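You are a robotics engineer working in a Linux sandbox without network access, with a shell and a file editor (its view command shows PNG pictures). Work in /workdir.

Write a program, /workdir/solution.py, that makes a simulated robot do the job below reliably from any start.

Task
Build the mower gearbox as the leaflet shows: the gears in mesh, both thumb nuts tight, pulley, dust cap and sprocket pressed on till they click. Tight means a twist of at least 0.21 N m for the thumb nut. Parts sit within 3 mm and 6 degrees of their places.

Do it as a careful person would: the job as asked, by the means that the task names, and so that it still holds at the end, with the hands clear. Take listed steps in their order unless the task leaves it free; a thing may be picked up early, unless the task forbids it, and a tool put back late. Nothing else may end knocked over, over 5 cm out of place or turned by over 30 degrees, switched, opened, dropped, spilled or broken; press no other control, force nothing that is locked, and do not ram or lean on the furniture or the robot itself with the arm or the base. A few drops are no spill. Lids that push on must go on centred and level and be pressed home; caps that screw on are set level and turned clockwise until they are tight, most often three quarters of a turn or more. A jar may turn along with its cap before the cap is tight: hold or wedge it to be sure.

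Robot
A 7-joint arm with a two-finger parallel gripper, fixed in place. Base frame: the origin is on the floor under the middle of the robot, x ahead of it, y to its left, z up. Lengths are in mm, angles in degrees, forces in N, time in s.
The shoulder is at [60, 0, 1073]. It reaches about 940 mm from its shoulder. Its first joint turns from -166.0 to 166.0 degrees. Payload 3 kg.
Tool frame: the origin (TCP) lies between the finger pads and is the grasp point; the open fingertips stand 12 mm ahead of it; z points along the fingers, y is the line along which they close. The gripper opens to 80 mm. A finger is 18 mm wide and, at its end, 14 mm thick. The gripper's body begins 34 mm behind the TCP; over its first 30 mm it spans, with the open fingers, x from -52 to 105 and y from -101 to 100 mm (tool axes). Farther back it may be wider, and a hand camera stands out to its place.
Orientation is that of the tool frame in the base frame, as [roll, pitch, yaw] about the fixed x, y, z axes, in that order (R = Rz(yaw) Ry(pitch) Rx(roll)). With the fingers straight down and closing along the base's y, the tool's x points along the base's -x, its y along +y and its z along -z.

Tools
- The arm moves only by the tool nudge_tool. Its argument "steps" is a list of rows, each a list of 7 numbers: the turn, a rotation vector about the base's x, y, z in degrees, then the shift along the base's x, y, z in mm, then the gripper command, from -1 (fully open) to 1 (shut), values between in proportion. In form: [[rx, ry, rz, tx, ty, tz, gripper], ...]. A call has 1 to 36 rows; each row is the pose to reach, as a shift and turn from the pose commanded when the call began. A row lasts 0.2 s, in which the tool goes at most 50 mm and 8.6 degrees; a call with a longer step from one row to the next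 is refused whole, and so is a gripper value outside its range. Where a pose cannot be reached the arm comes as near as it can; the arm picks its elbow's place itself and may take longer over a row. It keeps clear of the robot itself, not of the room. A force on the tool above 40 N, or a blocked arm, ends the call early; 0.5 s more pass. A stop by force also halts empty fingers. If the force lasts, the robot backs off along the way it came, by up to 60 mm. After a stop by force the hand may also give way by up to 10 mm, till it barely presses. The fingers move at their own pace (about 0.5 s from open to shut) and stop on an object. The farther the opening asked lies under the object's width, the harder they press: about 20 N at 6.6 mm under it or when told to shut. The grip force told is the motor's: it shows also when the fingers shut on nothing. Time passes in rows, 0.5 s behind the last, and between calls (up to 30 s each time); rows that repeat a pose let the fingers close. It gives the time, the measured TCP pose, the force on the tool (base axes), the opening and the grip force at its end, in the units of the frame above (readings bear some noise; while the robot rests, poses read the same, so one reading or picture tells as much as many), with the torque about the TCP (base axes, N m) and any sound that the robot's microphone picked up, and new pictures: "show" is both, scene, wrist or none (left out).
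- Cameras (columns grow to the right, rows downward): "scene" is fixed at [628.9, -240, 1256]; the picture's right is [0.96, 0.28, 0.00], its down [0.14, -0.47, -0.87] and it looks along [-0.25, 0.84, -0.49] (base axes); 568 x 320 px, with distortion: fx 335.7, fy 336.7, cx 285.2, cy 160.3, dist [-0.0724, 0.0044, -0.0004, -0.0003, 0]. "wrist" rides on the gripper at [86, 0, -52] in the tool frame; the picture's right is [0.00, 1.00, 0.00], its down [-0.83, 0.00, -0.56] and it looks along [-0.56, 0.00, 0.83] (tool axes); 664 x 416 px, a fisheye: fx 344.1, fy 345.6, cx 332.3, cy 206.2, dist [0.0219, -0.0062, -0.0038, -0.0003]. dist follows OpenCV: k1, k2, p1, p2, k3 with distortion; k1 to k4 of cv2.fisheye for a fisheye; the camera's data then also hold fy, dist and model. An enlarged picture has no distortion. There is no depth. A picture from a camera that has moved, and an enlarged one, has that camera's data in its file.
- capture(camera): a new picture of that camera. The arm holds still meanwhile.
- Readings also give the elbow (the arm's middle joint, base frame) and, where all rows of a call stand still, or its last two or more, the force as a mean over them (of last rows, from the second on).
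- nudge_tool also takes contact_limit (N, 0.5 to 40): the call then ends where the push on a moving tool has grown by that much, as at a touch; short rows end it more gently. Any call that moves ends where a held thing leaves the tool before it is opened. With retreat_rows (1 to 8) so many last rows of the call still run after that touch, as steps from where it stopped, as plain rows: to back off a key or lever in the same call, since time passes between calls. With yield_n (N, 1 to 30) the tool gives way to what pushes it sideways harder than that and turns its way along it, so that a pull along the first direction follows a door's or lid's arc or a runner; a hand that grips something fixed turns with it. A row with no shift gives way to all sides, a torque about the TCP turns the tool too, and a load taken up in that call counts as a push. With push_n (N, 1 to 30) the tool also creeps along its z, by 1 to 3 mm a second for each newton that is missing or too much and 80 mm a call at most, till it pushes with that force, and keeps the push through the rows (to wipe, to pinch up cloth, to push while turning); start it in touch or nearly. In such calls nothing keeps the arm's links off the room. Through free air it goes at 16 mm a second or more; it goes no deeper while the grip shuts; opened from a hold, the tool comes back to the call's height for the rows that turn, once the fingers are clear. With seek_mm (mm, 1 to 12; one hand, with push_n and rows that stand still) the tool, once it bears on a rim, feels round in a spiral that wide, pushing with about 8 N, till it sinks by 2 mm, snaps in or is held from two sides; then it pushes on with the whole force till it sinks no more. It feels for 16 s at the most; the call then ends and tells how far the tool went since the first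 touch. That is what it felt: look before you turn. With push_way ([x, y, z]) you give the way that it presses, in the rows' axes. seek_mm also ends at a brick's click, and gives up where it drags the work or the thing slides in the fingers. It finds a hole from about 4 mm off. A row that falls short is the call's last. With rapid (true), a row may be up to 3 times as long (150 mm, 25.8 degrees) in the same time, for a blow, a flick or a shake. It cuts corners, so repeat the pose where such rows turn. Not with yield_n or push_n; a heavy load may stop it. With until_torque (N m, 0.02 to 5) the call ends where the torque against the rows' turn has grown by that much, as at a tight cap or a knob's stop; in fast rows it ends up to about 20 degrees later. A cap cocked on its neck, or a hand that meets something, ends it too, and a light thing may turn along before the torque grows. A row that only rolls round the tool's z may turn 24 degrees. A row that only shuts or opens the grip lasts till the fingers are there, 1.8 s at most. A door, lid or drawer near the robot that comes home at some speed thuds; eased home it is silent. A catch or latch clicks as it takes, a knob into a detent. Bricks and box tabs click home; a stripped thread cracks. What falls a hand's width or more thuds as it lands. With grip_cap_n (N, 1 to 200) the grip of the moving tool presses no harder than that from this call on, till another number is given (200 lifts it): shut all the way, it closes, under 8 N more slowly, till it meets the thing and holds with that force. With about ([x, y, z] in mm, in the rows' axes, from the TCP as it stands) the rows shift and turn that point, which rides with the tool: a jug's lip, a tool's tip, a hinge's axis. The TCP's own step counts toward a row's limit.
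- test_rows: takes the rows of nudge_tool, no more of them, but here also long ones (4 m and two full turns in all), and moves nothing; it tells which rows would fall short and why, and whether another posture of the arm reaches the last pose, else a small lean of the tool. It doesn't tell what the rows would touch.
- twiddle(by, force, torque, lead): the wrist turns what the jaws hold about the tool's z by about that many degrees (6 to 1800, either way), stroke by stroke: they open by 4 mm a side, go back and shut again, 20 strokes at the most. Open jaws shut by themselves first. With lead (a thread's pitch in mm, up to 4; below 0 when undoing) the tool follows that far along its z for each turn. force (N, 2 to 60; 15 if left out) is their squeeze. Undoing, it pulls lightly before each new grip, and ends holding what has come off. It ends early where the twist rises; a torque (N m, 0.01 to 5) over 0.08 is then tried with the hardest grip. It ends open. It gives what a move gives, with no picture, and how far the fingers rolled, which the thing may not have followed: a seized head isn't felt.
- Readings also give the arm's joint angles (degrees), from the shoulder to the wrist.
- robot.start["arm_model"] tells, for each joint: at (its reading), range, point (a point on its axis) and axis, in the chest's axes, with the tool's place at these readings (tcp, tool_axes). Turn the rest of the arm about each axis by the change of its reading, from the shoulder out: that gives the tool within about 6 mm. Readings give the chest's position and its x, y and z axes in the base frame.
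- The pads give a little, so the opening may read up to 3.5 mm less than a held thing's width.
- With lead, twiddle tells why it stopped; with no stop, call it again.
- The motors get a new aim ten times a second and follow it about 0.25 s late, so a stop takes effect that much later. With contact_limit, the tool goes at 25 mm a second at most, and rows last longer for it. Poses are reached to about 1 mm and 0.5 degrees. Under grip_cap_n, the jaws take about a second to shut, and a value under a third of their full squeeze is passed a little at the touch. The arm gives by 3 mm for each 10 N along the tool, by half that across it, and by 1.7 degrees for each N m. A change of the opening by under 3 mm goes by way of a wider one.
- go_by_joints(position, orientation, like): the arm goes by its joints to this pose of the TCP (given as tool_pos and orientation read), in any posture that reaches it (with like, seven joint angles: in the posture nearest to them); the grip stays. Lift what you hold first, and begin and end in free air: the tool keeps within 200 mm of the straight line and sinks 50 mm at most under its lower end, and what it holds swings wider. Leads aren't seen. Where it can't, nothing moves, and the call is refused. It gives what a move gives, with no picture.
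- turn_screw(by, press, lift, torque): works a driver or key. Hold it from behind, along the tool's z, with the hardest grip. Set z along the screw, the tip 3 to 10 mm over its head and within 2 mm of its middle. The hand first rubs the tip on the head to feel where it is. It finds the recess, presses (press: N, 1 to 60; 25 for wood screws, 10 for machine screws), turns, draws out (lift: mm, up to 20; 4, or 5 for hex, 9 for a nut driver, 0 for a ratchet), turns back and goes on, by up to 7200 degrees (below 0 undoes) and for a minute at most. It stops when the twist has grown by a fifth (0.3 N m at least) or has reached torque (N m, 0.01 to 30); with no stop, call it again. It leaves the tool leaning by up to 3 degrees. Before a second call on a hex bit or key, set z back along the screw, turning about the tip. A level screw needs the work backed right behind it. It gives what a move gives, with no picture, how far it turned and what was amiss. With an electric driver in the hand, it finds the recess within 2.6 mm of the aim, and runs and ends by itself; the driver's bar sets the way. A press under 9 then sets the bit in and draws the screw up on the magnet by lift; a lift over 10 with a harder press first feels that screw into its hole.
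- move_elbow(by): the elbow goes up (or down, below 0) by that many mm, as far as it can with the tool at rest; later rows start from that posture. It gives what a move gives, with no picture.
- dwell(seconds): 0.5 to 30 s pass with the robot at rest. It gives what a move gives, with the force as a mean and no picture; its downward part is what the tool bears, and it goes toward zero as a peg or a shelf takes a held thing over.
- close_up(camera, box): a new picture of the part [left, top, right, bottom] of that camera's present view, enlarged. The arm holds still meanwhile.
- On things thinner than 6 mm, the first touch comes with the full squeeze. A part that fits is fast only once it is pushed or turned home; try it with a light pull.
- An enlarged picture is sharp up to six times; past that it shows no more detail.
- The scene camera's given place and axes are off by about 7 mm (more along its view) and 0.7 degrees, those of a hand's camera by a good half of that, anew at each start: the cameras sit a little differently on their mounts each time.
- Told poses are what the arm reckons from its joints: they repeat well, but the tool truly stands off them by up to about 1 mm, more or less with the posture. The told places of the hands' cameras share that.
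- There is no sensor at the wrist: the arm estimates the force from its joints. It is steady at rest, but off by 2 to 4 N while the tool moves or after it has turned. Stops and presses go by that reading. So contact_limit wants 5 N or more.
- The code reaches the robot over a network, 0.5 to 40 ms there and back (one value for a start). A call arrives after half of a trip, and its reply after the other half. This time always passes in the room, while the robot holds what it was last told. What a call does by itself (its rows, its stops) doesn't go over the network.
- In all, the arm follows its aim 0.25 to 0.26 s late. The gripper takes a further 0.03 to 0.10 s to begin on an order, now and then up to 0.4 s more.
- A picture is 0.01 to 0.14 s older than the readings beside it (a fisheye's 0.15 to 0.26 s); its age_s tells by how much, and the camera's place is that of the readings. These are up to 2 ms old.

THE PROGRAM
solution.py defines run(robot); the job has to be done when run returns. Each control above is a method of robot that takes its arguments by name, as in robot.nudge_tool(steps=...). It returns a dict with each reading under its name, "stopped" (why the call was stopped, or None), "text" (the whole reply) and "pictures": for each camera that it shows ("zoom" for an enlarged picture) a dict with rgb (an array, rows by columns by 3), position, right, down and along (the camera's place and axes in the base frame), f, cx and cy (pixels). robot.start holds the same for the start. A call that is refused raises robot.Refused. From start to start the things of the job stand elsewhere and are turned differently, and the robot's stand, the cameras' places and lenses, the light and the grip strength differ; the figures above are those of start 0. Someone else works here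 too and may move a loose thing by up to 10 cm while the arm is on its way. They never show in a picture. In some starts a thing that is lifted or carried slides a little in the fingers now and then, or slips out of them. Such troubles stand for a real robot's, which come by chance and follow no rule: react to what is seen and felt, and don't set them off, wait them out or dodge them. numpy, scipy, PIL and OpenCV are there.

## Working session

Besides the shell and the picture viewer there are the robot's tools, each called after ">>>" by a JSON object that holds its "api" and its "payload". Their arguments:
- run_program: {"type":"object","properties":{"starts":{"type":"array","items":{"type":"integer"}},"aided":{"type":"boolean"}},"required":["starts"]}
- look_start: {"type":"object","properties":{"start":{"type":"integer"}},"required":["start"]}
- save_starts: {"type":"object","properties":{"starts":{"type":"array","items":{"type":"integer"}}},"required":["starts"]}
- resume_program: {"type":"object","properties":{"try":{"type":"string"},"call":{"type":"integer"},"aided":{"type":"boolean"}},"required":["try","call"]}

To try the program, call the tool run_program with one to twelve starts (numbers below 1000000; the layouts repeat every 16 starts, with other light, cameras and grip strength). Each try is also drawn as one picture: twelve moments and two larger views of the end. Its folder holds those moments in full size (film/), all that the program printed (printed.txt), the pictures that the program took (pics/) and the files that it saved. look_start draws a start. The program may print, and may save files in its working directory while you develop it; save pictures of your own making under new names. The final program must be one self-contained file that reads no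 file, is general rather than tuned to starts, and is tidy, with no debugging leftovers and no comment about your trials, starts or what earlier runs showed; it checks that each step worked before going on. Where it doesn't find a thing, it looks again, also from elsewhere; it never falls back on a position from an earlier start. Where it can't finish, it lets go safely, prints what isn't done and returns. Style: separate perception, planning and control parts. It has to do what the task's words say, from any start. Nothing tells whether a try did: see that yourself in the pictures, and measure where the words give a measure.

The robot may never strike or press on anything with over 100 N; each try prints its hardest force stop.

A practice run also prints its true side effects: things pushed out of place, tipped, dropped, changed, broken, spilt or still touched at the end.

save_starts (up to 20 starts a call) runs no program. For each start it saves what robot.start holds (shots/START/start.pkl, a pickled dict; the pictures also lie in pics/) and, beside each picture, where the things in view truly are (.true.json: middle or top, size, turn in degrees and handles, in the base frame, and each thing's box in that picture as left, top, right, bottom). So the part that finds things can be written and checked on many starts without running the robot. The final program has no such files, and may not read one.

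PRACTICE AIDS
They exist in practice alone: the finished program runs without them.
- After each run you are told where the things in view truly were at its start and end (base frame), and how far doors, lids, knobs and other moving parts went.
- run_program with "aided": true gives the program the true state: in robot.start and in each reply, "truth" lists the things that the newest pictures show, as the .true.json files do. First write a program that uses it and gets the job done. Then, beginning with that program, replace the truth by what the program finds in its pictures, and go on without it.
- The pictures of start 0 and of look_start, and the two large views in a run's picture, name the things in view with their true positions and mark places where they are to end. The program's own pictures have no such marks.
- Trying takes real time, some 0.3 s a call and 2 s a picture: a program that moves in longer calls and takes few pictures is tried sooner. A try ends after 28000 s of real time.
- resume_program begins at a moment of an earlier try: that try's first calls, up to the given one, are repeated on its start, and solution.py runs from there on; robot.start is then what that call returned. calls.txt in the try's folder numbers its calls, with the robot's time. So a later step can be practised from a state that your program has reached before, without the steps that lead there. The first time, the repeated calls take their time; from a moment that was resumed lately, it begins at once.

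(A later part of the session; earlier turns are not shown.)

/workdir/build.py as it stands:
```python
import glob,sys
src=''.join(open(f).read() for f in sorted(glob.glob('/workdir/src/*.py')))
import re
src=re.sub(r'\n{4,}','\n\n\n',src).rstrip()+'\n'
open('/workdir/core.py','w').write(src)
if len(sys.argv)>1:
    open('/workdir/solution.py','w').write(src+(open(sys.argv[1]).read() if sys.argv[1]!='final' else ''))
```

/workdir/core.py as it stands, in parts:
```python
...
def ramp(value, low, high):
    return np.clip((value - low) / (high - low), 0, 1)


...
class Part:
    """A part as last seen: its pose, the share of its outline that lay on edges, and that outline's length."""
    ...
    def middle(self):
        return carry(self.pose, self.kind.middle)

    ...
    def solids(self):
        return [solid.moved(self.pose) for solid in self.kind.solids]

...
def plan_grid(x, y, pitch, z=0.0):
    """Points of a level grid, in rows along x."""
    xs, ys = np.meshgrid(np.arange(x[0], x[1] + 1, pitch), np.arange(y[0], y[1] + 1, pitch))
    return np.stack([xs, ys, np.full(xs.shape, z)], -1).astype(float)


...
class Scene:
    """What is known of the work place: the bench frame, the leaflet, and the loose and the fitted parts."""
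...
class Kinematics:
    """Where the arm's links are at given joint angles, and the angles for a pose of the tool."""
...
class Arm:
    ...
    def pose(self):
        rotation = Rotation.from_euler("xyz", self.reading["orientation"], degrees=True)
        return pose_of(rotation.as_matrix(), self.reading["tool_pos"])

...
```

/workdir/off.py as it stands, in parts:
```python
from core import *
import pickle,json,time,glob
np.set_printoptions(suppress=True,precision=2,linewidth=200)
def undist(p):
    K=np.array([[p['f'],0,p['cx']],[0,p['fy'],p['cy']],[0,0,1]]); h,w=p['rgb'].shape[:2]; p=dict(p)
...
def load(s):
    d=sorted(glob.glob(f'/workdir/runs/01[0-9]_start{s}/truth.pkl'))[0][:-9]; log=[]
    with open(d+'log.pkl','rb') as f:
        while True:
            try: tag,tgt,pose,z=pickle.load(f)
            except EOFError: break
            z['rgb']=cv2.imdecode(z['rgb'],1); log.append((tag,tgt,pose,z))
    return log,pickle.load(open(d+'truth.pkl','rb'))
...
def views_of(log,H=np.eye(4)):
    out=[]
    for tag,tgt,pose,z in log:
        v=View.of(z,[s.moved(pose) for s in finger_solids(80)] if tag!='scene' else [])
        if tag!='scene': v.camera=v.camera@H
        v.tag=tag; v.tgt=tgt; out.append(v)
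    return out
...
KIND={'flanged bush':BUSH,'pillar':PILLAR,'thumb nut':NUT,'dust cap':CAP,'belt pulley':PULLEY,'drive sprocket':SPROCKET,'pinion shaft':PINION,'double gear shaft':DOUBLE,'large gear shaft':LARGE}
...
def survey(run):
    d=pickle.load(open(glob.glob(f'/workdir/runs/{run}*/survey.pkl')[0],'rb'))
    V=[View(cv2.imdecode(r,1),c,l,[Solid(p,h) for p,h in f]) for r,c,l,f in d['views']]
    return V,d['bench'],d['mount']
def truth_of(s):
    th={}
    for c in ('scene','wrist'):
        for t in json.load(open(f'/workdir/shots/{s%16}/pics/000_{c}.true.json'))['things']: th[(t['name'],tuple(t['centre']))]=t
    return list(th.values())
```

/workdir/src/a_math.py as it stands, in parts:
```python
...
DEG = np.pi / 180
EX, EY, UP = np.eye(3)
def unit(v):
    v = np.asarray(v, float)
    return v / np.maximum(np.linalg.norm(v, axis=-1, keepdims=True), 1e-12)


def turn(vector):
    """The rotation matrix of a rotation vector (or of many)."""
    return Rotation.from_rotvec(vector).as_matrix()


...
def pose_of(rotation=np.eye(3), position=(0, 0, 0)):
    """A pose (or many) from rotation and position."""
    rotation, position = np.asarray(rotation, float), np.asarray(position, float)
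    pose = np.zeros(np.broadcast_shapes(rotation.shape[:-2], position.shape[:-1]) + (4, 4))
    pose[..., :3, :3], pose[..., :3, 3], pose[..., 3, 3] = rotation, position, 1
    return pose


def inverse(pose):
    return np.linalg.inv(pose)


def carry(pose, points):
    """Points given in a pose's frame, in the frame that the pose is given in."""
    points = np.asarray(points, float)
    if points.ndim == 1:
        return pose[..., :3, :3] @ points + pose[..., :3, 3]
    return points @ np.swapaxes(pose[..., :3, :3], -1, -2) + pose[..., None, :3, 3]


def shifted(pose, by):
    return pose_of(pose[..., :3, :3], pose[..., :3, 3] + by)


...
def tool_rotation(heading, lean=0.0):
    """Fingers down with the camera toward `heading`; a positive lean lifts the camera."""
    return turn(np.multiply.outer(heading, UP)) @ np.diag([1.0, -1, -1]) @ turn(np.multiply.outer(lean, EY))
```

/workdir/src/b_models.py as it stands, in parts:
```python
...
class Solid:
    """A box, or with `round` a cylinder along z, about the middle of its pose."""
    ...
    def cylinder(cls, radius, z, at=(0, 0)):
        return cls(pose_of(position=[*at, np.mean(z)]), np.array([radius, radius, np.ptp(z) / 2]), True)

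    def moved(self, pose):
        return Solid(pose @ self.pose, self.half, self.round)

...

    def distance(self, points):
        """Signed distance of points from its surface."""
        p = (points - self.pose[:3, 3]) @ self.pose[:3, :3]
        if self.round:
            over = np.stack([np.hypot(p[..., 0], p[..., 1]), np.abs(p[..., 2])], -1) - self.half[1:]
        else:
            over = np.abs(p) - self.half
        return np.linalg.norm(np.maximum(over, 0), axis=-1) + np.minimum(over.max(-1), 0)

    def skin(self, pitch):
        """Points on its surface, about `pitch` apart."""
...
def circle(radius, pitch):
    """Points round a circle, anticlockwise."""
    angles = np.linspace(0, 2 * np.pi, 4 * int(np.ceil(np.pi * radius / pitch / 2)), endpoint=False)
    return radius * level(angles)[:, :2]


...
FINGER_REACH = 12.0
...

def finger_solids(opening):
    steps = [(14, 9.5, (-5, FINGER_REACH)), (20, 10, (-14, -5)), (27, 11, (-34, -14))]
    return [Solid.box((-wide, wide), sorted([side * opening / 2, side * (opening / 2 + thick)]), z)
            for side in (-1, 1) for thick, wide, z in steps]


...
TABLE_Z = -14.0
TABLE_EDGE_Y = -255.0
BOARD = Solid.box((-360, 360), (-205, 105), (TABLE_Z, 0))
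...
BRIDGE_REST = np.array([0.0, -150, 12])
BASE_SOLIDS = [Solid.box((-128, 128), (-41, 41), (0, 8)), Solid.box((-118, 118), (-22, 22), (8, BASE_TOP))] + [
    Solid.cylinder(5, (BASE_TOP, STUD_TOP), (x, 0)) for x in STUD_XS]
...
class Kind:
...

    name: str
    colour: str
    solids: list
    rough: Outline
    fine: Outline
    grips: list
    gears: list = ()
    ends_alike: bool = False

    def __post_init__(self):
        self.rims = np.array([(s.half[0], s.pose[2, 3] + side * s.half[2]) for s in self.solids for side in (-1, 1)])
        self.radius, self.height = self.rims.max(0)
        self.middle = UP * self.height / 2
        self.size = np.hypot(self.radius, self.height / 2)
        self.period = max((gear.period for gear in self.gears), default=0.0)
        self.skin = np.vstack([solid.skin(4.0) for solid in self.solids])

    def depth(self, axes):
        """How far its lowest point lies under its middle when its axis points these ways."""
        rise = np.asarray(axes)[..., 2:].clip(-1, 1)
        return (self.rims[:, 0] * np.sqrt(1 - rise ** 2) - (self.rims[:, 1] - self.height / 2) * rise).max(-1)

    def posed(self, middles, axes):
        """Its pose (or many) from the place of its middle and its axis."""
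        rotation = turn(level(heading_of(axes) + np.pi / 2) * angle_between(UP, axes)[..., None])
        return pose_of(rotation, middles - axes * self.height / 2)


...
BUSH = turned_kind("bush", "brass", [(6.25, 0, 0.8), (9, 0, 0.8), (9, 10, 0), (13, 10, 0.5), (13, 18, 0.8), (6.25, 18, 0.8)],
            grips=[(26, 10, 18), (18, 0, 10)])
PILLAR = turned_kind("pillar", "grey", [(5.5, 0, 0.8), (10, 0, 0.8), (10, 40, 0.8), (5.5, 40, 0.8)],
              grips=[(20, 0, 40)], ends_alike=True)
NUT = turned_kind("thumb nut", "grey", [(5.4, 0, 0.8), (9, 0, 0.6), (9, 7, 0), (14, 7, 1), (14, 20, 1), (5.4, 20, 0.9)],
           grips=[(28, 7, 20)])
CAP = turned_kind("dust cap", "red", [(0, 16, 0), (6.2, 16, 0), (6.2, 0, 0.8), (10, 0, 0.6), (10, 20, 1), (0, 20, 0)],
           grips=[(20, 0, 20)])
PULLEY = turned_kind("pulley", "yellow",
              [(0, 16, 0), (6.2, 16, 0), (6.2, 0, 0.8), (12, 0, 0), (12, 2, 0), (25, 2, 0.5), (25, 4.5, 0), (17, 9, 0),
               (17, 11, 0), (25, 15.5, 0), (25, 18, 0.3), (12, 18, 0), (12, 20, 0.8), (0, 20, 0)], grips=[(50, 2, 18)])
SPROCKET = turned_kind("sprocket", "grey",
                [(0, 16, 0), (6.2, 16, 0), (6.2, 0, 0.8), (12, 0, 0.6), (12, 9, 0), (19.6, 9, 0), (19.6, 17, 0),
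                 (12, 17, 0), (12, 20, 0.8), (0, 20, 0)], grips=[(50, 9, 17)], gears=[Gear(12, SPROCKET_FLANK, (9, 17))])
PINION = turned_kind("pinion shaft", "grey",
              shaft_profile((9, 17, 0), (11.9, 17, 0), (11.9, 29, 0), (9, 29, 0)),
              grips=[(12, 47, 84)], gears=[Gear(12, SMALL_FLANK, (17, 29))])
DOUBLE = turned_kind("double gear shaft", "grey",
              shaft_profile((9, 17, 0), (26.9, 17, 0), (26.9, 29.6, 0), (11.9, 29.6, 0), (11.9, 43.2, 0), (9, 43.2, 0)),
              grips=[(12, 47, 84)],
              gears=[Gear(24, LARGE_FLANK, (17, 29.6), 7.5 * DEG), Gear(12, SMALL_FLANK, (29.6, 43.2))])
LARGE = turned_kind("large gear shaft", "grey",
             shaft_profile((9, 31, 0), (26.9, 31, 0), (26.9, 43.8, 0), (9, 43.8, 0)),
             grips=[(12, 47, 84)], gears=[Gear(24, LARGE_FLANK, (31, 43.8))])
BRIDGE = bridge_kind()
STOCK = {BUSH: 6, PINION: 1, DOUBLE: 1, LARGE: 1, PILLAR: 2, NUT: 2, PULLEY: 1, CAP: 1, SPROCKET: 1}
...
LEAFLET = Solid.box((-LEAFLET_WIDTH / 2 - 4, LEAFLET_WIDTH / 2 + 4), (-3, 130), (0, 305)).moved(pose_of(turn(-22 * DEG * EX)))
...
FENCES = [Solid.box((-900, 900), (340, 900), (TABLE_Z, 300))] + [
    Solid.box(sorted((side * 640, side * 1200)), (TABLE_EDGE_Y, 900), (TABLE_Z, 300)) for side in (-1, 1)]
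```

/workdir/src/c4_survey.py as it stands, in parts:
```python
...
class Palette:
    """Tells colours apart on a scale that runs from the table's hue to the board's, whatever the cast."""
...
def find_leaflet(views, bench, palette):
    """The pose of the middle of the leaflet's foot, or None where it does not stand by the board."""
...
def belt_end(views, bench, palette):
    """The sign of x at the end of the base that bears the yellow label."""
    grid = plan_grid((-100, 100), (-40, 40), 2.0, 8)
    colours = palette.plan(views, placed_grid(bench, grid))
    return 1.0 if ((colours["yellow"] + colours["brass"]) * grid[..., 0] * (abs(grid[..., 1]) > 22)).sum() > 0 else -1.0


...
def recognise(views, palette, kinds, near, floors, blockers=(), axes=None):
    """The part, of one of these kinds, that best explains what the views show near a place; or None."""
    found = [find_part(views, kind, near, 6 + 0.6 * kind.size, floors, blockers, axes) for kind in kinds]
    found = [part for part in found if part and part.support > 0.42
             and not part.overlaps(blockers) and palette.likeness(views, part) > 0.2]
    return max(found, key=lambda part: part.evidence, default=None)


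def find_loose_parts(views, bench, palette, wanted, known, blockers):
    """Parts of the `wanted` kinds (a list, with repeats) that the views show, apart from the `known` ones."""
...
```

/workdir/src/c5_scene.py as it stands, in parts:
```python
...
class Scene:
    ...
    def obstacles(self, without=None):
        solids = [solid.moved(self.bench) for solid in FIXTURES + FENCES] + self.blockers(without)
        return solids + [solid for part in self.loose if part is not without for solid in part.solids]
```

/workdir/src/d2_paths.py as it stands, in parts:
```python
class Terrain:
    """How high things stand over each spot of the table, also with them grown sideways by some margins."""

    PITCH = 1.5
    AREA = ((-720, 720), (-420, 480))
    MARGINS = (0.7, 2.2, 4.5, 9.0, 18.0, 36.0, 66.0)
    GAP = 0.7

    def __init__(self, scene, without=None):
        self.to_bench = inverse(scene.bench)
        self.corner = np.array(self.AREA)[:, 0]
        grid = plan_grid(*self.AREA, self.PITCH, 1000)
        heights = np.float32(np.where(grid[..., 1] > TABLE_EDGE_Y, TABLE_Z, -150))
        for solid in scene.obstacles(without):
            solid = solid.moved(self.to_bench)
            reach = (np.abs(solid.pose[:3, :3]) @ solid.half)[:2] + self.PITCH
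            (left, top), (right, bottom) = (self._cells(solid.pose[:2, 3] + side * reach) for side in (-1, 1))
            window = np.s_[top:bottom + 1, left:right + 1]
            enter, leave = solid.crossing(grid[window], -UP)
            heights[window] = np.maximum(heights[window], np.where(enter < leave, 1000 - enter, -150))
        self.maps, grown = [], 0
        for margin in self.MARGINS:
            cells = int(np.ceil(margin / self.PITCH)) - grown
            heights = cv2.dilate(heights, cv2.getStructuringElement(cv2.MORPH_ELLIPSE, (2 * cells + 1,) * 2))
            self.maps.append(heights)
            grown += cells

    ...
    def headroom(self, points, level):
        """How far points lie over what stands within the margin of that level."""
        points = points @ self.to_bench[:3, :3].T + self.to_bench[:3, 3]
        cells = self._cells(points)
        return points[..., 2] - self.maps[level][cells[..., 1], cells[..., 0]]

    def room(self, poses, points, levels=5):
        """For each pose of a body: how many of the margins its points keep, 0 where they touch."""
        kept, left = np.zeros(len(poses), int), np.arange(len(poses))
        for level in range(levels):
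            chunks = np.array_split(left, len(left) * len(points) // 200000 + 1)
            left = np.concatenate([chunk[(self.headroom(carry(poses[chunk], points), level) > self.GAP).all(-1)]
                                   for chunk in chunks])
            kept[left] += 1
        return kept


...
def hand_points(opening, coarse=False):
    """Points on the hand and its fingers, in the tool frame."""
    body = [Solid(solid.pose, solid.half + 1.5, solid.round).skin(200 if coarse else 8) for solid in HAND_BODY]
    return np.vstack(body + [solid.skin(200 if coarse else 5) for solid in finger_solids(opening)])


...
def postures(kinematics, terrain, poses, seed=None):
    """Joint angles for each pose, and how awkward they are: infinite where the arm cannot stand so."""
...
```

View /workdir/v/a.png

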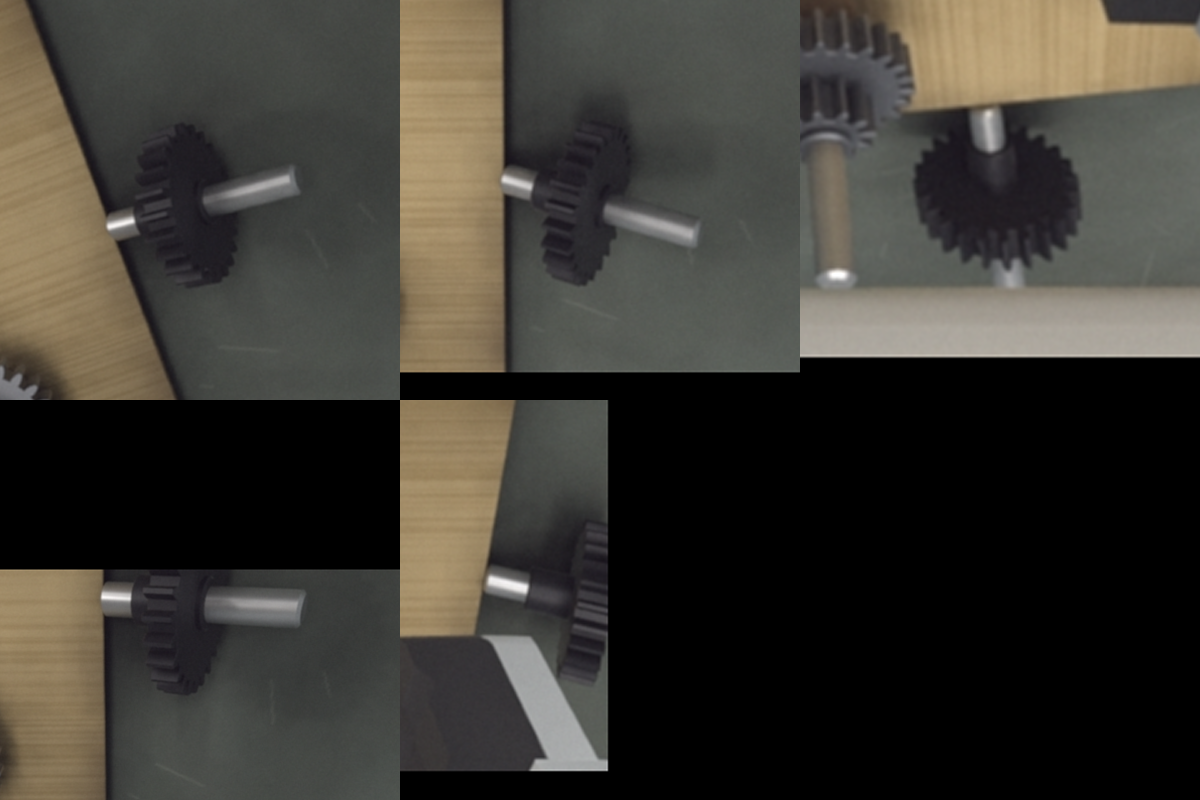

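```bash
cd /workdir
cat > src/d3_grasps.py <<'EOF'


@dataclass(eq=False)
class Grasp:
    """The tool's pose in a part's frame, the width held, the lean against the part's axis, and how poor a hold it is."""

    pose: np.ndarray
    width: float
    lean: float
    cost: float


@lru_cache
def grasps_of(kind):
    """All holds in which the pads bear well on one band of the part and nothing else touches it."""
    pad_middle, pad_half = np.array([0, 0, 3.0]), np.array([7.5, 1, 7.8])
    body = hand_points(0)[(hand_points(0)[:, 2] < -32) & (hand_points(0)[:, 2] > -90) & (abs(hand_points(0)[:, 1]) < 6)]
    grasps = []
    for (width, low, high), lean in itertools.product(kind.grips, np.arange(-180, 180, 5) if kind.round else [0]):
        places = plan_grid((-12, 12) if lean else (0, 0), (low - 12, high + 12), 2.5 if lean else 1.5)
        poses = pose_of(tool_rotation(0.0, lean * DEG), places.reshape(-1, 3)[:, [0, 2, 1]])
        line = np.linspace(low + 0.5, high - 0.5, 30)[:, None] * UP
        borne = (abs(carry(inverse(poses), line) - pad_middle) < pad_half).all(-1)
        bearing = borne.mean(1) * (high - low - 1)
        poses, borne, bearing = (values[bearing > 3.5] for values in (poses, borne, bearing))
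        finger = plan_grid((-11.5, 11.5), (-34, FINGER_REACH + 1.5), 2.3, width / 2 + 0.8).reshape(-1, 3)[:, [0, 2, 1]]
        clear = (kind.distance(carry(poses, finger)).min(1) > 0.3) & (kind.distance(carry(poses, body)).min(1) > 3)
        centres = borne @ line / borne.sum(1, keepdims=True)
        off_pad = np.linalg.norm(carry(poses, pad_middle) - centres, axis=1)
        costs = 8 / bearing + off_pad / 10 + abs(centres[:, 2] - kind.weight_z) / 40
        grasps += [Grasp(pose, width, lean * DEG, cost) for pose, cost in zip(poses[clear], costs[clear])]
    return grasps


@lru_cache
def releases_of(kind):
    """The tilts at which a part may be let go on a flat, each with the tilt at which it then comes to rest."""
    tilts = np.arange(181)
    height = kind.depth(UP * np.cos(tilts * DEG)[:, None]) + (kind.weight_z - kind.middle[2]) * np.cos(tilts * DEG)
    rests = tilts
    for _ in tilts:
        options = np.clip(rests + np.array([[0], [-1], [1]]), 0, 180)
        rests = options[height[options].argmin(0), tilts]
    return [(tilt * DEG, rests[tilt] * DEG) for tilt in range(0, 181, 5)
            if abs(tilt - rests[tilt]) <= 15 and rests[min(tilt + 14, 180)] <= rests[tilt] and rests[tilt] < 178]


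def spins_of(kind, step=10):
    """The turns about its axis after which a part looks the same to the fingers."""
    return pose_of(turn(np.outer(np.arange(0, 360, step if kind.round else 180) * DEG, UP)))


def approach_of(pose):
    """The steepest way out from a grasp that keeps the part between the fingers."""
    return unit(UP - pose[..., 2:3, 1] * pose[..., :3, 1])


@dataclass
class Stand:
    """A pose of the tool with its joint angles, its fingers' opening, and how cramped or awkward it is."""

    pose: np.ndarray
    angles: np.ndarray
    opening: float
    cost: float


def find_stands(kinematics, terrain, poses, costs, groups, opening):
    """Of each group of poses the best one that the arm can take, cheapest first, as (index, stand)."""
    chosen = np.flatnonzero((poses[:, 2, 2] < -np.cos(70 * DEG)) & (abs(poses[:, 2, 1]) < np.sin(40 * DEG)))
    chosen = chosen[terrain.room(poses[chosen], hand_points(opening, True), 1) > 0]
    low = terrain.room(shifted(poses[chosen], -1.5 * UP), hand_points(opening, True), 2)
    total = costs[chosen] + np.choose(low, (1.5, 0.7, 0)) + 2 * abs(poses[chosen, 2, 1]) + 2 * (1 + poses[chosen, 2, 2])
    order = np.argsort(total)
    order = order[np.sort(np.unique(groups[chosen[order]], return_index=True)[1])][:400]
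    chosen, total = chosen[order], total[order]
    rooms = [terrain.room(shifted(poses[chosen], rise * approach_of(poses[chosen])), hand_points(opening))
             for rise in (0, 20)]
    total = total + np.choose(np.minimum(*rooms), (np.inf, 3, 1.2, 0.5, 0.2, 0))
    chosen, total = chosen[np.isfinite(total)], total[np.isfinite(total)]
    if not len(chosen):
        return []
    angles, awkward = postures(kinematics, terrain, poses[chosen])
    total += awkward
    return [(chosen[k], Stand(poses[chosen[k]], angles[k], opening, total[k]))
            for k in np.argsort(total) if np.isfinite(total[k])]


@dataclass
class Transfer:
    """How a part is taken and where it is put: on its seat or, with `resting`, down again to lie as that part."""

    grasp: Grasp
    pick: Stand
    place: Stand
    resting: Part = None

    @property
    def cost(self):
        return self.pick.cost + self.place.cost


class TransferPlanner:
    """Plans how one loose part gets to its seat, by way of other holds where it lies badly."""

    def __init__(self, kinematics, scene, part, seat):
        self.kinematics, self.scene, self.part, self.seat = kinematics, scene, part, seat
        self.terrain = Terrain(scene, without=part)
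        self.seatings = {}

    def plan(self, part=None, stages=3):
        """The next transfer on the best way that takes at most so many more set-downs; or None."""
        part = part or self.part
        direct = self.direct(part)
        if not stages or (direct and direct.cost < 7):
            return direct
        return self._staged(part, stages) or direct

    def direct(self, part):
        """The best transfer straight to the seat, or None."""
        grasps = [grasp for grasp in grasps_of(part.kind) if abs(grasp.lean) <= part.kind.seating_lean]
        costs = [(grasp.lean != 0) + abs(grasp.lean) / DEG / 15 + (0 if grasp.lean else self._seating_cost(grasp))
                 for grasp in grasps]
        for grasp, pick in self._picks(part, grasps, costs)[:20]:
            if self.seating(grasp):
                pick.cost -= 0 if grasp.lean else self._seating_cost(grasp)
                return Transfer(grasp, pick, self.seating(grasp)[0])
        return None

    def seating(self, grasp):
        """The stands, best first, in which this grasp holds the part on its seat."""
        if grasp not in self.seatings:
            poses = self.seat @ spins_of(self.part.kind, 5) @ grasp.pose
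            found = find_stands(self.kinematics, self.terrain, poses, np.zeros(len(poses)), np.arange(len(poses)),
                                grasp.width + 8)
            self.seatings[grasp] = [stand for _, stand in found]
        return self.seatings[grasp]

    def _seating_cost(self, grasp):
        return min((stand.cost for stand in self.seating(grasp)), default=99)

    def _picks(self, part, grasps, costs):
        """The ways to take the part in these grasps, best first, as (grasp, stand)."""
        kind, found = part.kind, []
        frames = [kind.posed(part.middle, way * part.axis) for way in (1, -1)[:1 + kind.ends_alike]]
        frames = (np.array(frames if kind.round else [part.pose])[:, None] @ spins_of(kind)).reshape(-1, 4, 4)
        for width, (play, dearer) in itertools.product({grasp.width for grasp in grasps}, ((14, 0), (6, 1.2))):
            some = [k for k, grasp in enumerate(grasps) if grasp.width == width]
            poses = (frames @ np.array([grasps[k].pose for k in some])[:, None]).reshape(-1, 4, 4)
            priors = np.repeat([costs[k] + grasps[k].cost + dearer for k in some], len(frames))
            groups = np.add.outer([round(grasps[k].lean / DEG) * len(frames) for k in some], np.arange(len(frames)))
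            found += [(grasps[some[index // len(frames)]], stand) for index, stand
                      in find_stands(self.kinematics, self.terrain, poses, priors, groups.ravel(), width + play)]
        return sorted(found, key=lambda pair: pair[1].cost)

    def _staged(self, part, stages):
        """The best transfer to a free spot from which the part can be taken better."""
        kind, options = part.kind, {}
        grasps = grasps_of(kind)
        poses, hand = np.array([grasp.pose for grasp in grasps]), hand_points(60, True)
        for (tilt, rest), side in itertools.product(releases_of(kind), (1, -1)):
            if rest < part.tilt - 20 * DEG or (stages == 3 and rest < part.tilt + 25 * DEG):
                axis = turn(side * tilt * EY) @ UP
                lying = pose_of(turn(side * tilt * EY), UP * kind.depth(axis) - axis * kind.height / 2)
                lowest = (hand @ (lying @ poses)[:, 2, :3].T).min(0) + (lying @ poses)[:, 2, 3]
                costs = (8 * (rest > 0) + rest / DEG / 20 + abs(tilt - rest) / DEG / 6 + 2 * ramp(-lowest, -6, -2)
                         + 2 * (1 + (lying @ poses)[:, 2, 2]))
                for k in np.flatnonzero((lowest > 2) & ((lying @ poses)[:, 2, 2] < -0.4)):
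                    if costs[k] < options.get(grasps[k], [np.inf])[0]:
                        options[grasps[k]] = costs[k], lying, side * rest
        tried = []
        for grasp, pick in self._picks(part, list(options), [option[0] for option in options.values()]):
            if grasp.lean not in tried and len(tried) < 6:
                tried.append(grasp.lean)
                for place, resting in self._set_downs(kind, grasp, *options[grasp][1:])[:4]:
                    if self.plan(resting, stages - 1 if resting.tilt > 5 * DEG else 0):
                        return Transfer(grasp, pick, place, resting)
        return None

    def _set_downs(self, kind, grasp, lying, rest):
        """Stands, best first, that hold the part as `lying` on a free spot, each with how it comes to rest there."""
        spots, costs = free_spots(self.terrain, self.kinematics, kind.size + 12)
        spins = spins_of(kind, 15)
        frames = (pose_of(position=spots)[:, None] @ spins).reshape(-1, 4, 4)
        found = find_stands(self.kinematics, self.terrain, frames @ lying @ grasp.pose, np.repeat(costs, len(spins)),
                            np.arange(len(frames)), grasp.width + 14)
        axis = turn(rest * EY) @ UP
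        return [(stand, Part(kind, frames[index] @ kind.posed(UP * kind.depth(axis), axis))) for index, stand in found]


def free_spots(terrain, kinematics, radius):
    """Places on the board or the table that are flat and free all round, and how cramped or far each is."""
    grid = plan_grid((-480, 480), (-170, 80), 30).reshape(-1, 3)
    grid[:, 2] = np.where(BOARD.distance(grid) < 1, 0, TABLE_Z)
    spots = carry(inverse(terrain.to_bench), grid)

    def unevenness(reach):
        disc = np.vstack([circle(r, 8) for r in np.linspace(1, reach, 8)])
        return terrain.headroom(spots[:, None] + np.c_[disc, np.zeros(len(disc))], 1)

    flat = (abs(unevenness(radius)) < 1).all(1)
    costs = (6 * np.clip(-unevenness(110), 0, 30).mean(1) / 30 + 2 * (abs(unevenness(60)) > 1).mean(1)
             + abs(np.linalg.norm((spots - kinematics.shoulder)[:, :2], axis=1) - 530) / 150)
    best = np.flatnonzero(flat)[np.argsort(costs[flat])[:14]]
    return spots[best], costs[best]
EOF
python3 - <<'EOF'
import re
p='/workdir/src/b_models.py'; s=open(p).read()
s=s.replace('''    ends_alike: bool = False

    def __post_init__(self):''','''    ends_alike: bool = False

    def __post_init__(self):
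        self.round = self.solids[0].round
        self.seating_lean = 60 * DEG if self.grips[0][0] == 12 else 0.0
        self.weight_z = np.average([s.pose[2, 3] for s in self.solids], weights=[s.half.prod() for s in self.solids])''')
s=s.replace('''    def depth(self, axes):''','''    def distance(self, points):
        return np.min([solid.distance(points) for solid in self.solids], axis=0)

    def depth(self, axes):''')
open(p,'w').write(s)
p='/workdir/src/d2_paths.py'; s=open(p).read()
s=s.replace('''    return np.vstack(body + [solid.skin(200 if coarse else 5) for solid in finger_solids(opening)])''','''    fingers = np.vstack([solid.skin(5) for solid in finger_solids(opening)])
    tips = fingers[fingers[:, 2] > FINGER_REACH - 1]
    return np.vstack(body + ([tips] + [solid.skin(200) for solid in finger_solids(opening)] if coarse else [fingers]))''')
s=s.replace('''        for level in range(levels):
            chunks''','''        for level in range(levels):
            chunks''')
open(p,'w').write(s)
EOF
python3 build.py
cat > t14.py <<'EOF'
from off import *
import sys
print(len(hand_points(30)),len(hand_points(30,True)))
for k in list(STOCK)+[BRIDGE]:
    t=time.time(); g=grasps_of(k)
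    print(k.name,round(k.weight_z,1),len(g),round(time.time()-t,1),[(x.width,round(x.pose[2,3],1),round(x.cost,1)) for x in g if x.lean==0][::2].__repr__().replace('np.float64','')[:200])
    if k.round: print('    ',[(round(a/DEG),round(b/DEG)) for a,b in releases_of(k)])
EOF
export OMP_NUM_THREADS=1 OPENBLAS_NUM_THREADS=1; timeout 300 python3 t14.py
```

```text
3516 144
bush 10.6 2605 0.8 [(26, (10.0), (2.5)), (26, (13.0), (1.6)), (26, (16.0), (1.3)), (26, (19.0), (1.4)), (26, (22.0), (1.8))]
     [(0, 0), (5, 0), (10, 0), (15, 0), (55, 68), (60, 68), (65, 68), (70, 68), (90, 90), (95, 90), (100, 90), (105, 90)]
pinion shaft 30.8 3609 2.9 [(12, (62.0), (1.2)), (12, (65.0), (1.4)), (12, (68.0), (1.4)), (12, (71.0), (1.5)), (12, (74.0), (1.5)), (12, (77.0), (1.7)), (12, (80.0), (1.7)), (12, (83.0), (2.1)), (12, (86.0), (2.5)), (12, (89.0
     [(90, 101), (95, 101), (100, 101), (105, 101), (110, 101), (115, 101)]
double gear shaft 27.6 3159 3.7 [(12, (62.0), (1.3)), (12, (65.0), (1.4)), (12, (68.0), (1.5)), (12, (71.0), (1.6)), (12, (74.0), (1.6)), (12, (77.0), (1.7)), (12, (80.0), (1.8)), (12, (83.0), (2.1)), (12, (86.0), (2.6)), (12, (89.0
     [(20, 33), (25, 33), (30, 33), (35, 33), (40, 33), (45, 33), (75, 90), (105, 116), (110, 116), (115, 116), (120, 116), (125, 116), (130, 116)]
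large gear shaft 37.6 2908 2.8 [(12, (62.0), (1.1)), (12, (65.0), (1.2)), (12, (68.0), (1.2)), (12, (71.0), (1.3)), (12, (74.0), (1.4)), (12, (77.0), (1.5)), (12, (80.0), (1.6)), (12, (83.0), (1.9)), (12, (86.0), (2.3)), (12, (89.0
     [(35, 50), (40, 50), (45, 50), (50, 50), (55, 50), (60, 50), (80, 90), (85, 90), (110, 123), (115, 123), (120, 123), (125, 123), (130, 123), (135, 123)]
pillar 20.0 8106 0.6 [(20, (12.0), (0.8)), (20, (15.0), (0.7)), (20, (18.0), (0.7)), (20, (21.0), (0.6)), (20, (24.0), (0.6)), (20, (27.0), (0.6)), (20, (30.0), (0.7)), (20, (33.0), (0.8)), (20, (36.0), (0.9)), (20, (39.0
     [(0, 0), (5, 0), (10, 0), (75, 90), (80, 90), (85, 90), (90, 90), (95, 90), (100, 90), (105, 90)]
thumb nut 11.7 3661 0.4 [(28, (7.0), (2.4)), (28, (10.0), (1.5)), (28, (13.0), (1.1)), (28, (16.0), (0.8)), (28, (19.0), (1.0)), (28, (22.0), (1.4)), (28, (25.0), (2.2))]
     [(0, 0), (5, 0), (10, 0), (15, 0), (40, 54), (45, 54), (50, 54), (55, 54), (75, 90), (80, 90), (85, 90), (90, 90), (95, 90), (100, 90), (105, 90)]
pulley 10.0 3987 1.5 [(50, (2.0), (2.5)), (50, (5.0), (1.6)), (50, (8.0), (1.1)), (50, (11.0), (0.7)), (50, (14.0), (0.6)), (50, (17.0), (1.0)), (50, (20.0), (1.4)), (50, (23.0), (2.1))]
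     [(0, 0), (5, 0), (10, 0), (15, 0), (75, 90), (80, 90), (85, 90), (90, 90)]
dust cap 10.0 5072 0.4 [(20, (0.0), (2.5)), (20, (3.0), (1.6)), (20, (6.0), (1.1)), (20, (9.0), (0.8)), (20, (12.0), (0.6)), (20, (15.0), (0.6)), (20, (18.0), (0.9)), (20, (21.0), (1.3)), (20, (24.0), (1.9)), (20, (27.0), (
     [(0, 0), (5, 0), (10, 0), (15, 0), (75, 90), (80, 90), (85, 90), (90, 90), (95, 90), (100, 90), (105, 90)]
sprocket 12.1 2566 0.6 [(50, (9.0), (2.5)), (50, (12.0), (1.6)), (50, (15.0), (1.3)), (50, (18.0), (1.4)), (50, (21.0), (1.8))]
     [(0, 0), (5, 0), (10, 0), (15, 0), (85, 90)]
bridge plate 5.0 12 0.0 [(40, (0.0), (2.5)), (40, (3.0), (1.5)), (40, (6.0), (1.1)), (40, (9.0), (1.0)), (40, (12.0), (1.4)), (40, (15.0), (2.0))]
```

```bash
cd /workdir && cat > devlib.py <<'EOF'

import pickle,time,io,os
KINDS={k.name:k for k in list(STOCK)+[BRIDGE]}
class _P(pickle.Pickler):
    def persistent_id(self,o):
        if isinstance(o,Kind): return ('kind',o.name)
        if o is globals().get('ROBOT',_P): return ('robot','')
class _U(pickle.Unpickler):
    def persistent_load(self,i): return KINDS[i[1]] if i[0]=='kind' else ROBOT
    def find_class(self,m,n): return globals()[n] if n in globals() and isinstance(globals()[n],type) and not m.startswith(('numpy','scipy','builtins')) else super().find_class(m,n)
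def pack(o):
    """plain-data form of an object graph"""
    seen={}
    def go(o):
        if isinstance(o,Kind): return ('@kind',o.name)
        if o is globals().get('ROBOT',_P): return ('@robot',)
        if isinstance(o,(list,tuple)): return ('@'+type(o).__name__,[go(x) for x in o])
        if isinstance(o,dict): return ('@dict',[(go(k),go(v)) for k,v in o.items() if k!='pictures'])
        if type(o).__name__ in globals() and hasattr(o,'__dict__') and isinstance(globals()[type(o).__name__],type):
            if id(o) in seen: return ('@ref',id(o))
            seen[id(o)]=1
            return ('@obj',id(o),type(o).__name__,{k:go(v) for k,v in o.__dict__.items()})
        return o
    return go(o)
def unpack(d):
    seen={}
    def go(d):
        if not isinstance(d,tuple): return d
        if d[0]=='@kind': return KINDS[d[1]]
        if d[0]=='@robot': return globals().get('ROBOT')
        if d[0]=='@list': return [go(x) for x in d[1]]
        if d[0]=='@tuple': return tuple(go(x) for x in d[1])
        if d[0]=='@dict': return {go(k):go(v) for k,v in d[1]}
        if d[0]=='@ref': return seen[d[1]]
        o=seen[d[1]]=object.__new__(globals()[d[2]]); o.__dict__.update({k:go(v) for k,v in d[3].items()}); return o
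    return go(d)
EOF
python3 - <<'EOF'
import re
s=open('/workdir/devlib.py').read()
a=s.index('class _P'); b=s.index('def pack')
s=s[:a]+s[b:]; s=s.replace("globals().get('ROBOT',_P)","globals().get('ROBOT',pack)")
open('/workdir/devlib.py','w').write(s)
s=open('/workdir/off.py').read()
s=s.replace("import pickle,json,time,glob\n","import pickle,json,time,glob\nexec(open('/workdir/devlib.py').read())\n")
open('/workdir/off.py','w').write(s)
p='/workdir/src/c4_survey.py'; s=open(p).read()
s=s.replace("part and part.support > 0.42\n","part and part.plausible\n")
open(p,'w').write(s)
p='/workdir/src/c3_parts.py'; s=open(p).read()
s=s.replace('''    def distance(self, points):
        return np.min([solid.distance(points) for solid in self.solids], axis=0)
''','''    @property
    def plausible(self):
        return self.support > 0.2 + 2.8 / np.sqrt(self.length + 1)

    def distance(self, points):
        return self.kind.distance(carry(inverse(self.pose), points))
''')
open(p,'w').write(s)
EOF
python3 build.py
cat > t11.py <<'EOF'
from off import *
import sys
cal=pickle.load(open('v/cal.pkl','rb'))
for s in sys.argv[1:]:
    if '_' in s: V,B,H=survey(s); s=int(s.split('start')[1]); T=truth_of(s)
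    else:
        s=int(s); log,T=load(s); T=T['truth']; H,B=cal[s]; V=[v for v in views_of(log,H) if v.tag in('grid','cal')]
    t=time.time()
    pal=Palette(V,B); L=find_leaflet(V,B,pal); l=inverse(B)@L; be=belt_end(V,B,pal); t1=time.time()
    bl=[x.moved(B) for x in BASE_SOLIDS]+[LEAFLET.moved(L),BRIDGE.solids[0].moved(B@pose_of(position=BRIDGE_REST))]
    P=find_loose_parts(V,B,pal,[k for k,n in STOCK.items() for _ in range(n)],[],bl)
    pickle.dump(pack(Scene(B,L,P+[Part(BRIDGE,B@pose_of(position=BRIDGE_REST))])),open(f'v/scene{s}.pkl','wb'))
    print(s,'found',len(P),round(time.time()-t1),'s min',[(p.kind.name[:4],round(float(p.support),2),round(p.length)) for p in sorted(P,key=lambda p:p.support)[:3]],flush=True)
    for th in T:
        if th['name'] not in KIND: continue
        k=KIND[th['name']]; c=[p for p in P if p.kind is k]; p=min(c,key=lambda p:np.linalg.norm(p.middle-th['centre']),default=None)
        if p is None: print('   MISSING',k.name,carry(inverse(B),th['centre']),th['tilt']); continue
        e=np.linalg.norm(p.middle-th['centre']); te=p.tilt/DEG; te=min(te,180-te) if k.ends_alike else te
        if e>6 or abs(te-th['tilt'])>12: print('   BAD',k.name,carry(inverse(B),th['centre']),round(e),round(te),th['tilt'],round(p.support,2))
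EOF
export OMP_NUM_THREADS=1 OPENBLAS_NUM_THREADS=1; (timeout 500 python3 t11.py 012_start8 1 2 3 > v/o1.txt 2>&1 &  timeout 500 python3 t11.py 7 10 12 13 > v/o2.txt 2>&1; wait); cat v/o1.txt v/o2.txt
```

```text
8 found 16 29 s min [('larg', 0.39, 602), ('spro', 0.5, 312), ('pini', 0.6, 453)]
1 found 16 53 s min [('doub', 0.44, 612), ('pill', 0.5, 268), ('bush', 0.54, 299)]
   BAD bush [299.77 114.69  -2.42] 231 12 73 0.54
   BAD thumb nut [169.84 143.97  -3.42] 341 1 0 0.57
2 found 16 20 s min [('spro', 0.54, 407), ('bush', 0.62, 281), ('doub', 0.62, 774)]
3 found 16 50 s min [('doub', 0.47, 713), ('pini', 0.47, 379), ('spro', 0.52, 408)]
   BAD bush [ -37.45 -225.28   -2.73] 6 4 0 0.72
   BAD bush [-158.65  116.15    0.27] 239 0 73 0.59
   BAD thumb nut [ 211.42 -186.89   12.27] 239 179 0 0.58
7 found 16 47 s min [('doub', 0.36, 755), ('bush', 0.44, 297), ('pull', 0.44, 707)]
   BAD bush [-276.84 -178.06    9.89] 11 13 0 0.45
   BAD bush [  23.13 -232.4    -4.11] 7 4 0 0.72
   BAD bush [-369.28   11.19   -1.11] 207 10 74 0.44
   BAD pulley [331.3   73.21  10.89] 8 4 0 0.44
10 found 14 52 s min [('pill', 0.56, 281), ('doub', 0.58, 582), ('bush', 0.59, 318)]
   BAD bush [-83.88 -84.58  11.81] 199 4 0 0.63
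   BAD bush [370.17 -24.47   0.81] 350 3 74 0.63
   MISSING pinion shaft [-171.95  124.15   30.81] 0
   MISSING large gear shaft [-247.58  143.36   20.81] 60
12 found 16 50 s min [('pini', 0.34, 422), ('doub', 0.51, 565), ('thum', 0.53, 297)]
   BAD pulley [  47.67 -225.42    3.72] 7 11 19 0.65
13 found 16 13 s min [('thum', 0.54, 431), ('spro', 0.62, 408), ('pini', 0.62, 455)]
```

```bash
cd /workdir && cat > t15.py <<'EOF'
from off import *
import sys
kin=Kinematics(pickle.load(open('shots/8/start.pkl','rb')))
SE={BUSH:(0,0,12),PINION:(-45,0,15),DOUBLE:(0,0,15),LARGE:(45,0,15),PILLAR:(100,0,22),NUT:(100,0,72),CAP:(0,0,83),PULLEY:(-45,0,83),SPROCKET:(45,0,83),BRIDGE:(0,0,62)}
def lean(p): return round(np.arcsin(p[2,0])/DEG),round(np.arcsin(p[2,1])/DEG)
for s in map(int,sys.argv[1:]):
    sc=unpack(pickle.load(open(f'v/scene{s}.pkl','rb')))
    for p in sc.loose:
        t=time.time(); pl=TransferPlanner(kin,sc,p,sc.place(*SE[p.kind])); T=pl.plan()
        if T and not T.resting and T.grasp.lean==0 and T.cost<4.5: continue
        print(s,p.kind.name[:8],carry(inverse(sc.bench),p.middle).round(),'r',round(np.hypot(*(p.middle-kin.shoulder)[:2])),'tilt',round(p.tilt/DEG),f'{time.time()-t:.0f}s',end=' ')
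        if T is None: print('NONE',flush=True); continue
        print('th',round(T.grasp.lean/DEG),'w',T.grasp.width,'pick',lean(T.pick.pose),round(T.pick.cost,1),'place',lean(T.place.pose),round(T.place.cost,1),T.resting and (round(T.resting.tilt/DEG),carry(inverse(sc.bench),T.resting.middle).round()),flush=True)
EOF
export OMP_NUM_THREADS=1 OPENBLAS_NUM_THREADS=1; (timeout 500 python3 t15.py 8 2 > v/o1.txt 2>&1 &  timeout 500 python3 t15.py 13 12 > v/o2.txt 2>&1; wait); cat v/o1.txt v/o2.txt
```

```text
8 bush [  54. -240.   -4.] r 390 tilt 179 4s th -120 w 26 pick (61, 1) 20.6 place (-30, 0) 0.9 (90, array([ 240., -110.,   13.]))
8 bush [285. 147.  -4.] r 802 tilt 179 1s NONE
8 bush [ 309. -248.   -5.] r 444 tilt 178 3s th 130 w 26 pick (-50, -2) 20.5 place (40, 0) 0.9 (90, array([ 240., -140.,   13.]))
8 pillar [157. 133.   7.] r 765 tilt 0 4s th 0 w 20 pick (0, 0) 6.2 place (0, 0) 0.2 None
8 sprocket [ 240. -215.    4.] r 444 tilt 41 6s th 40 w 50 pick (-1, 2) 2.4 place (40, 0) 0.7 (0, array([ 240., -140.,   10.]))
8 large ge [-398.  -48.   20.] r 753 tilt 62 15s th -55 w 12 pick (7, -4) 11.9 place (-5, 0) 0.5 (50, array([ 480., -170.,   18.]))
8 bridge p [  -0. -150.   17.] r 485 tilt 0 0s NONE
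2 thumb nu [  82. -253.   -1.] r 376 tilt 180 7s th -110 w 28 pick (70, 0) 15.9 place (-20, 0) 0.3 (90, array([ 240., -110.,   14.]))
2 pinion s [-147.  126.   31.] r 802 tilt 0 9s th -5 w 12 pick (-5, 0) 2.7 place (-5, 0) 0.0 None
2 pillar [ 304. -234.    0.] r 428 tilt 91 8s th 50 w 20 pick (-41, 6) 2.9 place (50, 0) 0.9 (0, array([ 240., -110.,   20.]))
2 bush [-215.   77.    9.] r 785 tilt 1 0s th 0 w 26 pick (0, -1) 3.0 place (0, 0) 1.5 None
13 bush [ -52. -225.   -7.] r 459 tilt 5 0s th 0 w 26 pick (1, 5) 3.0 place (0, 0) 1.5 None
13 bush [-259.   66.   11.] r 797 tilt 1 1s th 0 w 26 pick (-1, 0) 3.7 place (0, 0) 1.5 None
13 pinion s [ 65. 123.  30.] r 800 tilt 0 12s th -5 w 12 pick (-5, 0) 2.7 place (-5, 0) 0.0 None
13 thumb nu [134. 152.  -6.] r 834 tilt 180 4s NONE
13 bush [-144.  125.   -1.] r 820 tilt 69 3s th -85 w 26 pick (-16, 6) 14.0 place (-15, 0) 1.1 (68, array([ 480., -170.,   -2.]))
12 dust cap [ -63. -245.   -1.] r 429 tilt 180 8s th -115 w 20 pick (65, 0) 16.2 place (-25, 0) 0.4 (90, array([ 270., -110.,   10.]))
12 bush [-146. -218.   -3.] r 495 tilt 2 3s th -5 w 26 pick (-3, 0) 2.4 place (-5, 0) 0.2 (0, array([ 270., -110.,    9.]))
12 bush [-77. 149.  -5.] r 805 tilt 0 3s th -10 w 26 pick (-10, 0) 1.7 place (-10, 0) 0.2 (0, array([ 270., -110.,    9.]))
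12 double g [-367.   30.   28.] r 825 tilt 0 10s th -15 w 12 pick (-15, 0) 3.5 place (-15, 0) 0.1 None
12 pinion s [-279.   82.   42.] r 820 tilt 0 10s th -10 w 12 pick (-10, 0) 3.3 place (-10, 0) 0.0 None
```

```bash
cd /workdir && python3 - <<'EOF'
p='/workdir/src/d3_grasps.py'; s=open(p).read()
s=s.replace(" <= rests[tilt] and rests[tilt] < 178]"," <= rests[tilt]]")
s=s.replace("(0, 0), (low - 12","(0, 0), (low - 12")
open(p,'w').write(s)
p='/workdir/src/d2_paths.py'; s=open(p).read()
s=s.replace("heights = np.float32(np.where(grid[..., 1] > TABLE_EDGE_Y, TABLE_Z, -150))","heights = np.full(grid.shape[:2], TABLE_Z, np.float32)")
s=s.replace("1000 - enter, -150))","1000 - enter, TABLE_Z))").replace("AREA = ((-720, 720), (-420, 480))","AREA = ((-720, 720), (-600, 480))")
open(p,'w').write(s)
p='/workdir/src/c5_scene.py'; s=open(p).read()
s=s.replace("FIXTURES + FENCES] + self","FIXTURES + FENCES] + [ROBOT_COLUMN] + self")
open(p,'w').write(s)
p='/workdir/src/b_models.py'; s=open(p).read()
s=s.replace("\n\ndef finger_solids","ROBOT_COLUMN = Solid.cylinder(120, (0, 1100), (50, 0))\n\n\ndef finger_solids")
open(p,'w').write(s)
EOF
python3 build.py; python3 - <<'EOF'
from off import *
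for s in range(16):
    st=pickle.load(open(f'shots/{s}/start.pkl','rb')); print(Kinematics(st).shoulder,end=' ')
kin=Kinematics(pickle.load(open('shots/8/start.pkl','rb')))
sc=unpack(pickle.load(open(f'v/scene8.pkl','rb'))); p=sc.loose[-1]
pl=TransferPlanner(kin,sc,p,sc.place(0,0,62))
for g in grasps_of(BRIDGE): print(g.pose[:3,3],g.lean,len(pl.seating(g)),end=';')
print(len(pl._picks(p,grasps_of(BRIDGE),[0]*12)))
EOF
```

```text
[  60.1    0.  1072.9] [  60.     0.  1072.9] [  59.8    -0.09 1073.  ] [  60.     -0.09 1073.  ] [  60.      0.11 1073.  ] [  59.9    -0.09 1072.9 ] [  60.     0.1 1073. ] [  60.2    0.  1072.9] [  60.      0.11 1073.  ] [  60.      0.01 1072.9 ] [  59.9    0.1 1072.9] [  59.9    0.  1072.9] [  60.      0.01 1073.2 ] [  60.     0.  1073.1] [  60.     -0.09 1073.2 ] [  60.    -0.1 1073. ] [0. 0. 0.] 0.0 2;[0.  0.  1.5] 0.0 2;[0. 0. 3.] 0.0 2;[0.  0.  4.5] 0.0 2;[0. 0. 6.] 0.0 2;[0.  0.  7.5] 0.0 2;[0. 0. 9.] 0.0 2;[ 0.   0.  10.5] 0.0 2;[ 0.  0. 12.] 0.0 2;[ 0.   0.  13.5] 0.0 2;[ 0.  0. 15.] 0.0 2;[ 0.   0.  16.5] 0.0 2;0
```

```bash
cd /workdir && python3 - <<'EOF'
from off import *
kin=Kinematics(pickle.load(open('shots/8/start.pkl','rb')))
sc=unpack(pickle.load(open(f'v/scene8.pkl','rb'))); p=sc.loose[-1]
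pl=TransferPlanner(kin,sc,p,sc.place(0,0,62)); T=pl.terrain
g=grasps_of(BRIDGE)[7]; P=p.pose@g.pose
pts=carry(P,hand_points(54)); h=T.headroom(pts,0); i=h.argmin(); print(h.min(),carry(inverse(sc.bench),pts[i]),hand_points(54)[i])
print(postures(kin,T,P[None]))
print([(q.kind.name[:4],carry(inverse(sc.bench),q.middle).round()) for q in sc.loose if abs(carry(inverse(sc.bench),q.middle)[0])<60])
EOF
```

```text
-9.320287704467773 [   9.5  -186.33   10.5 ] [ 9.5  36.33 12.  ]
(array([[ 0.95,  0.43,  0.  ,  2.42,  0.  ,  0.3 , -1.4 ]]), array([0.14]))
[('bush', array([  54., -240.,   -4.])), ('bush', array([ -48., -228.,   -4.])), ('bush', array([   9., -200.,   10.])), ('brid', array([  -0., -150.,   17.]))]
```

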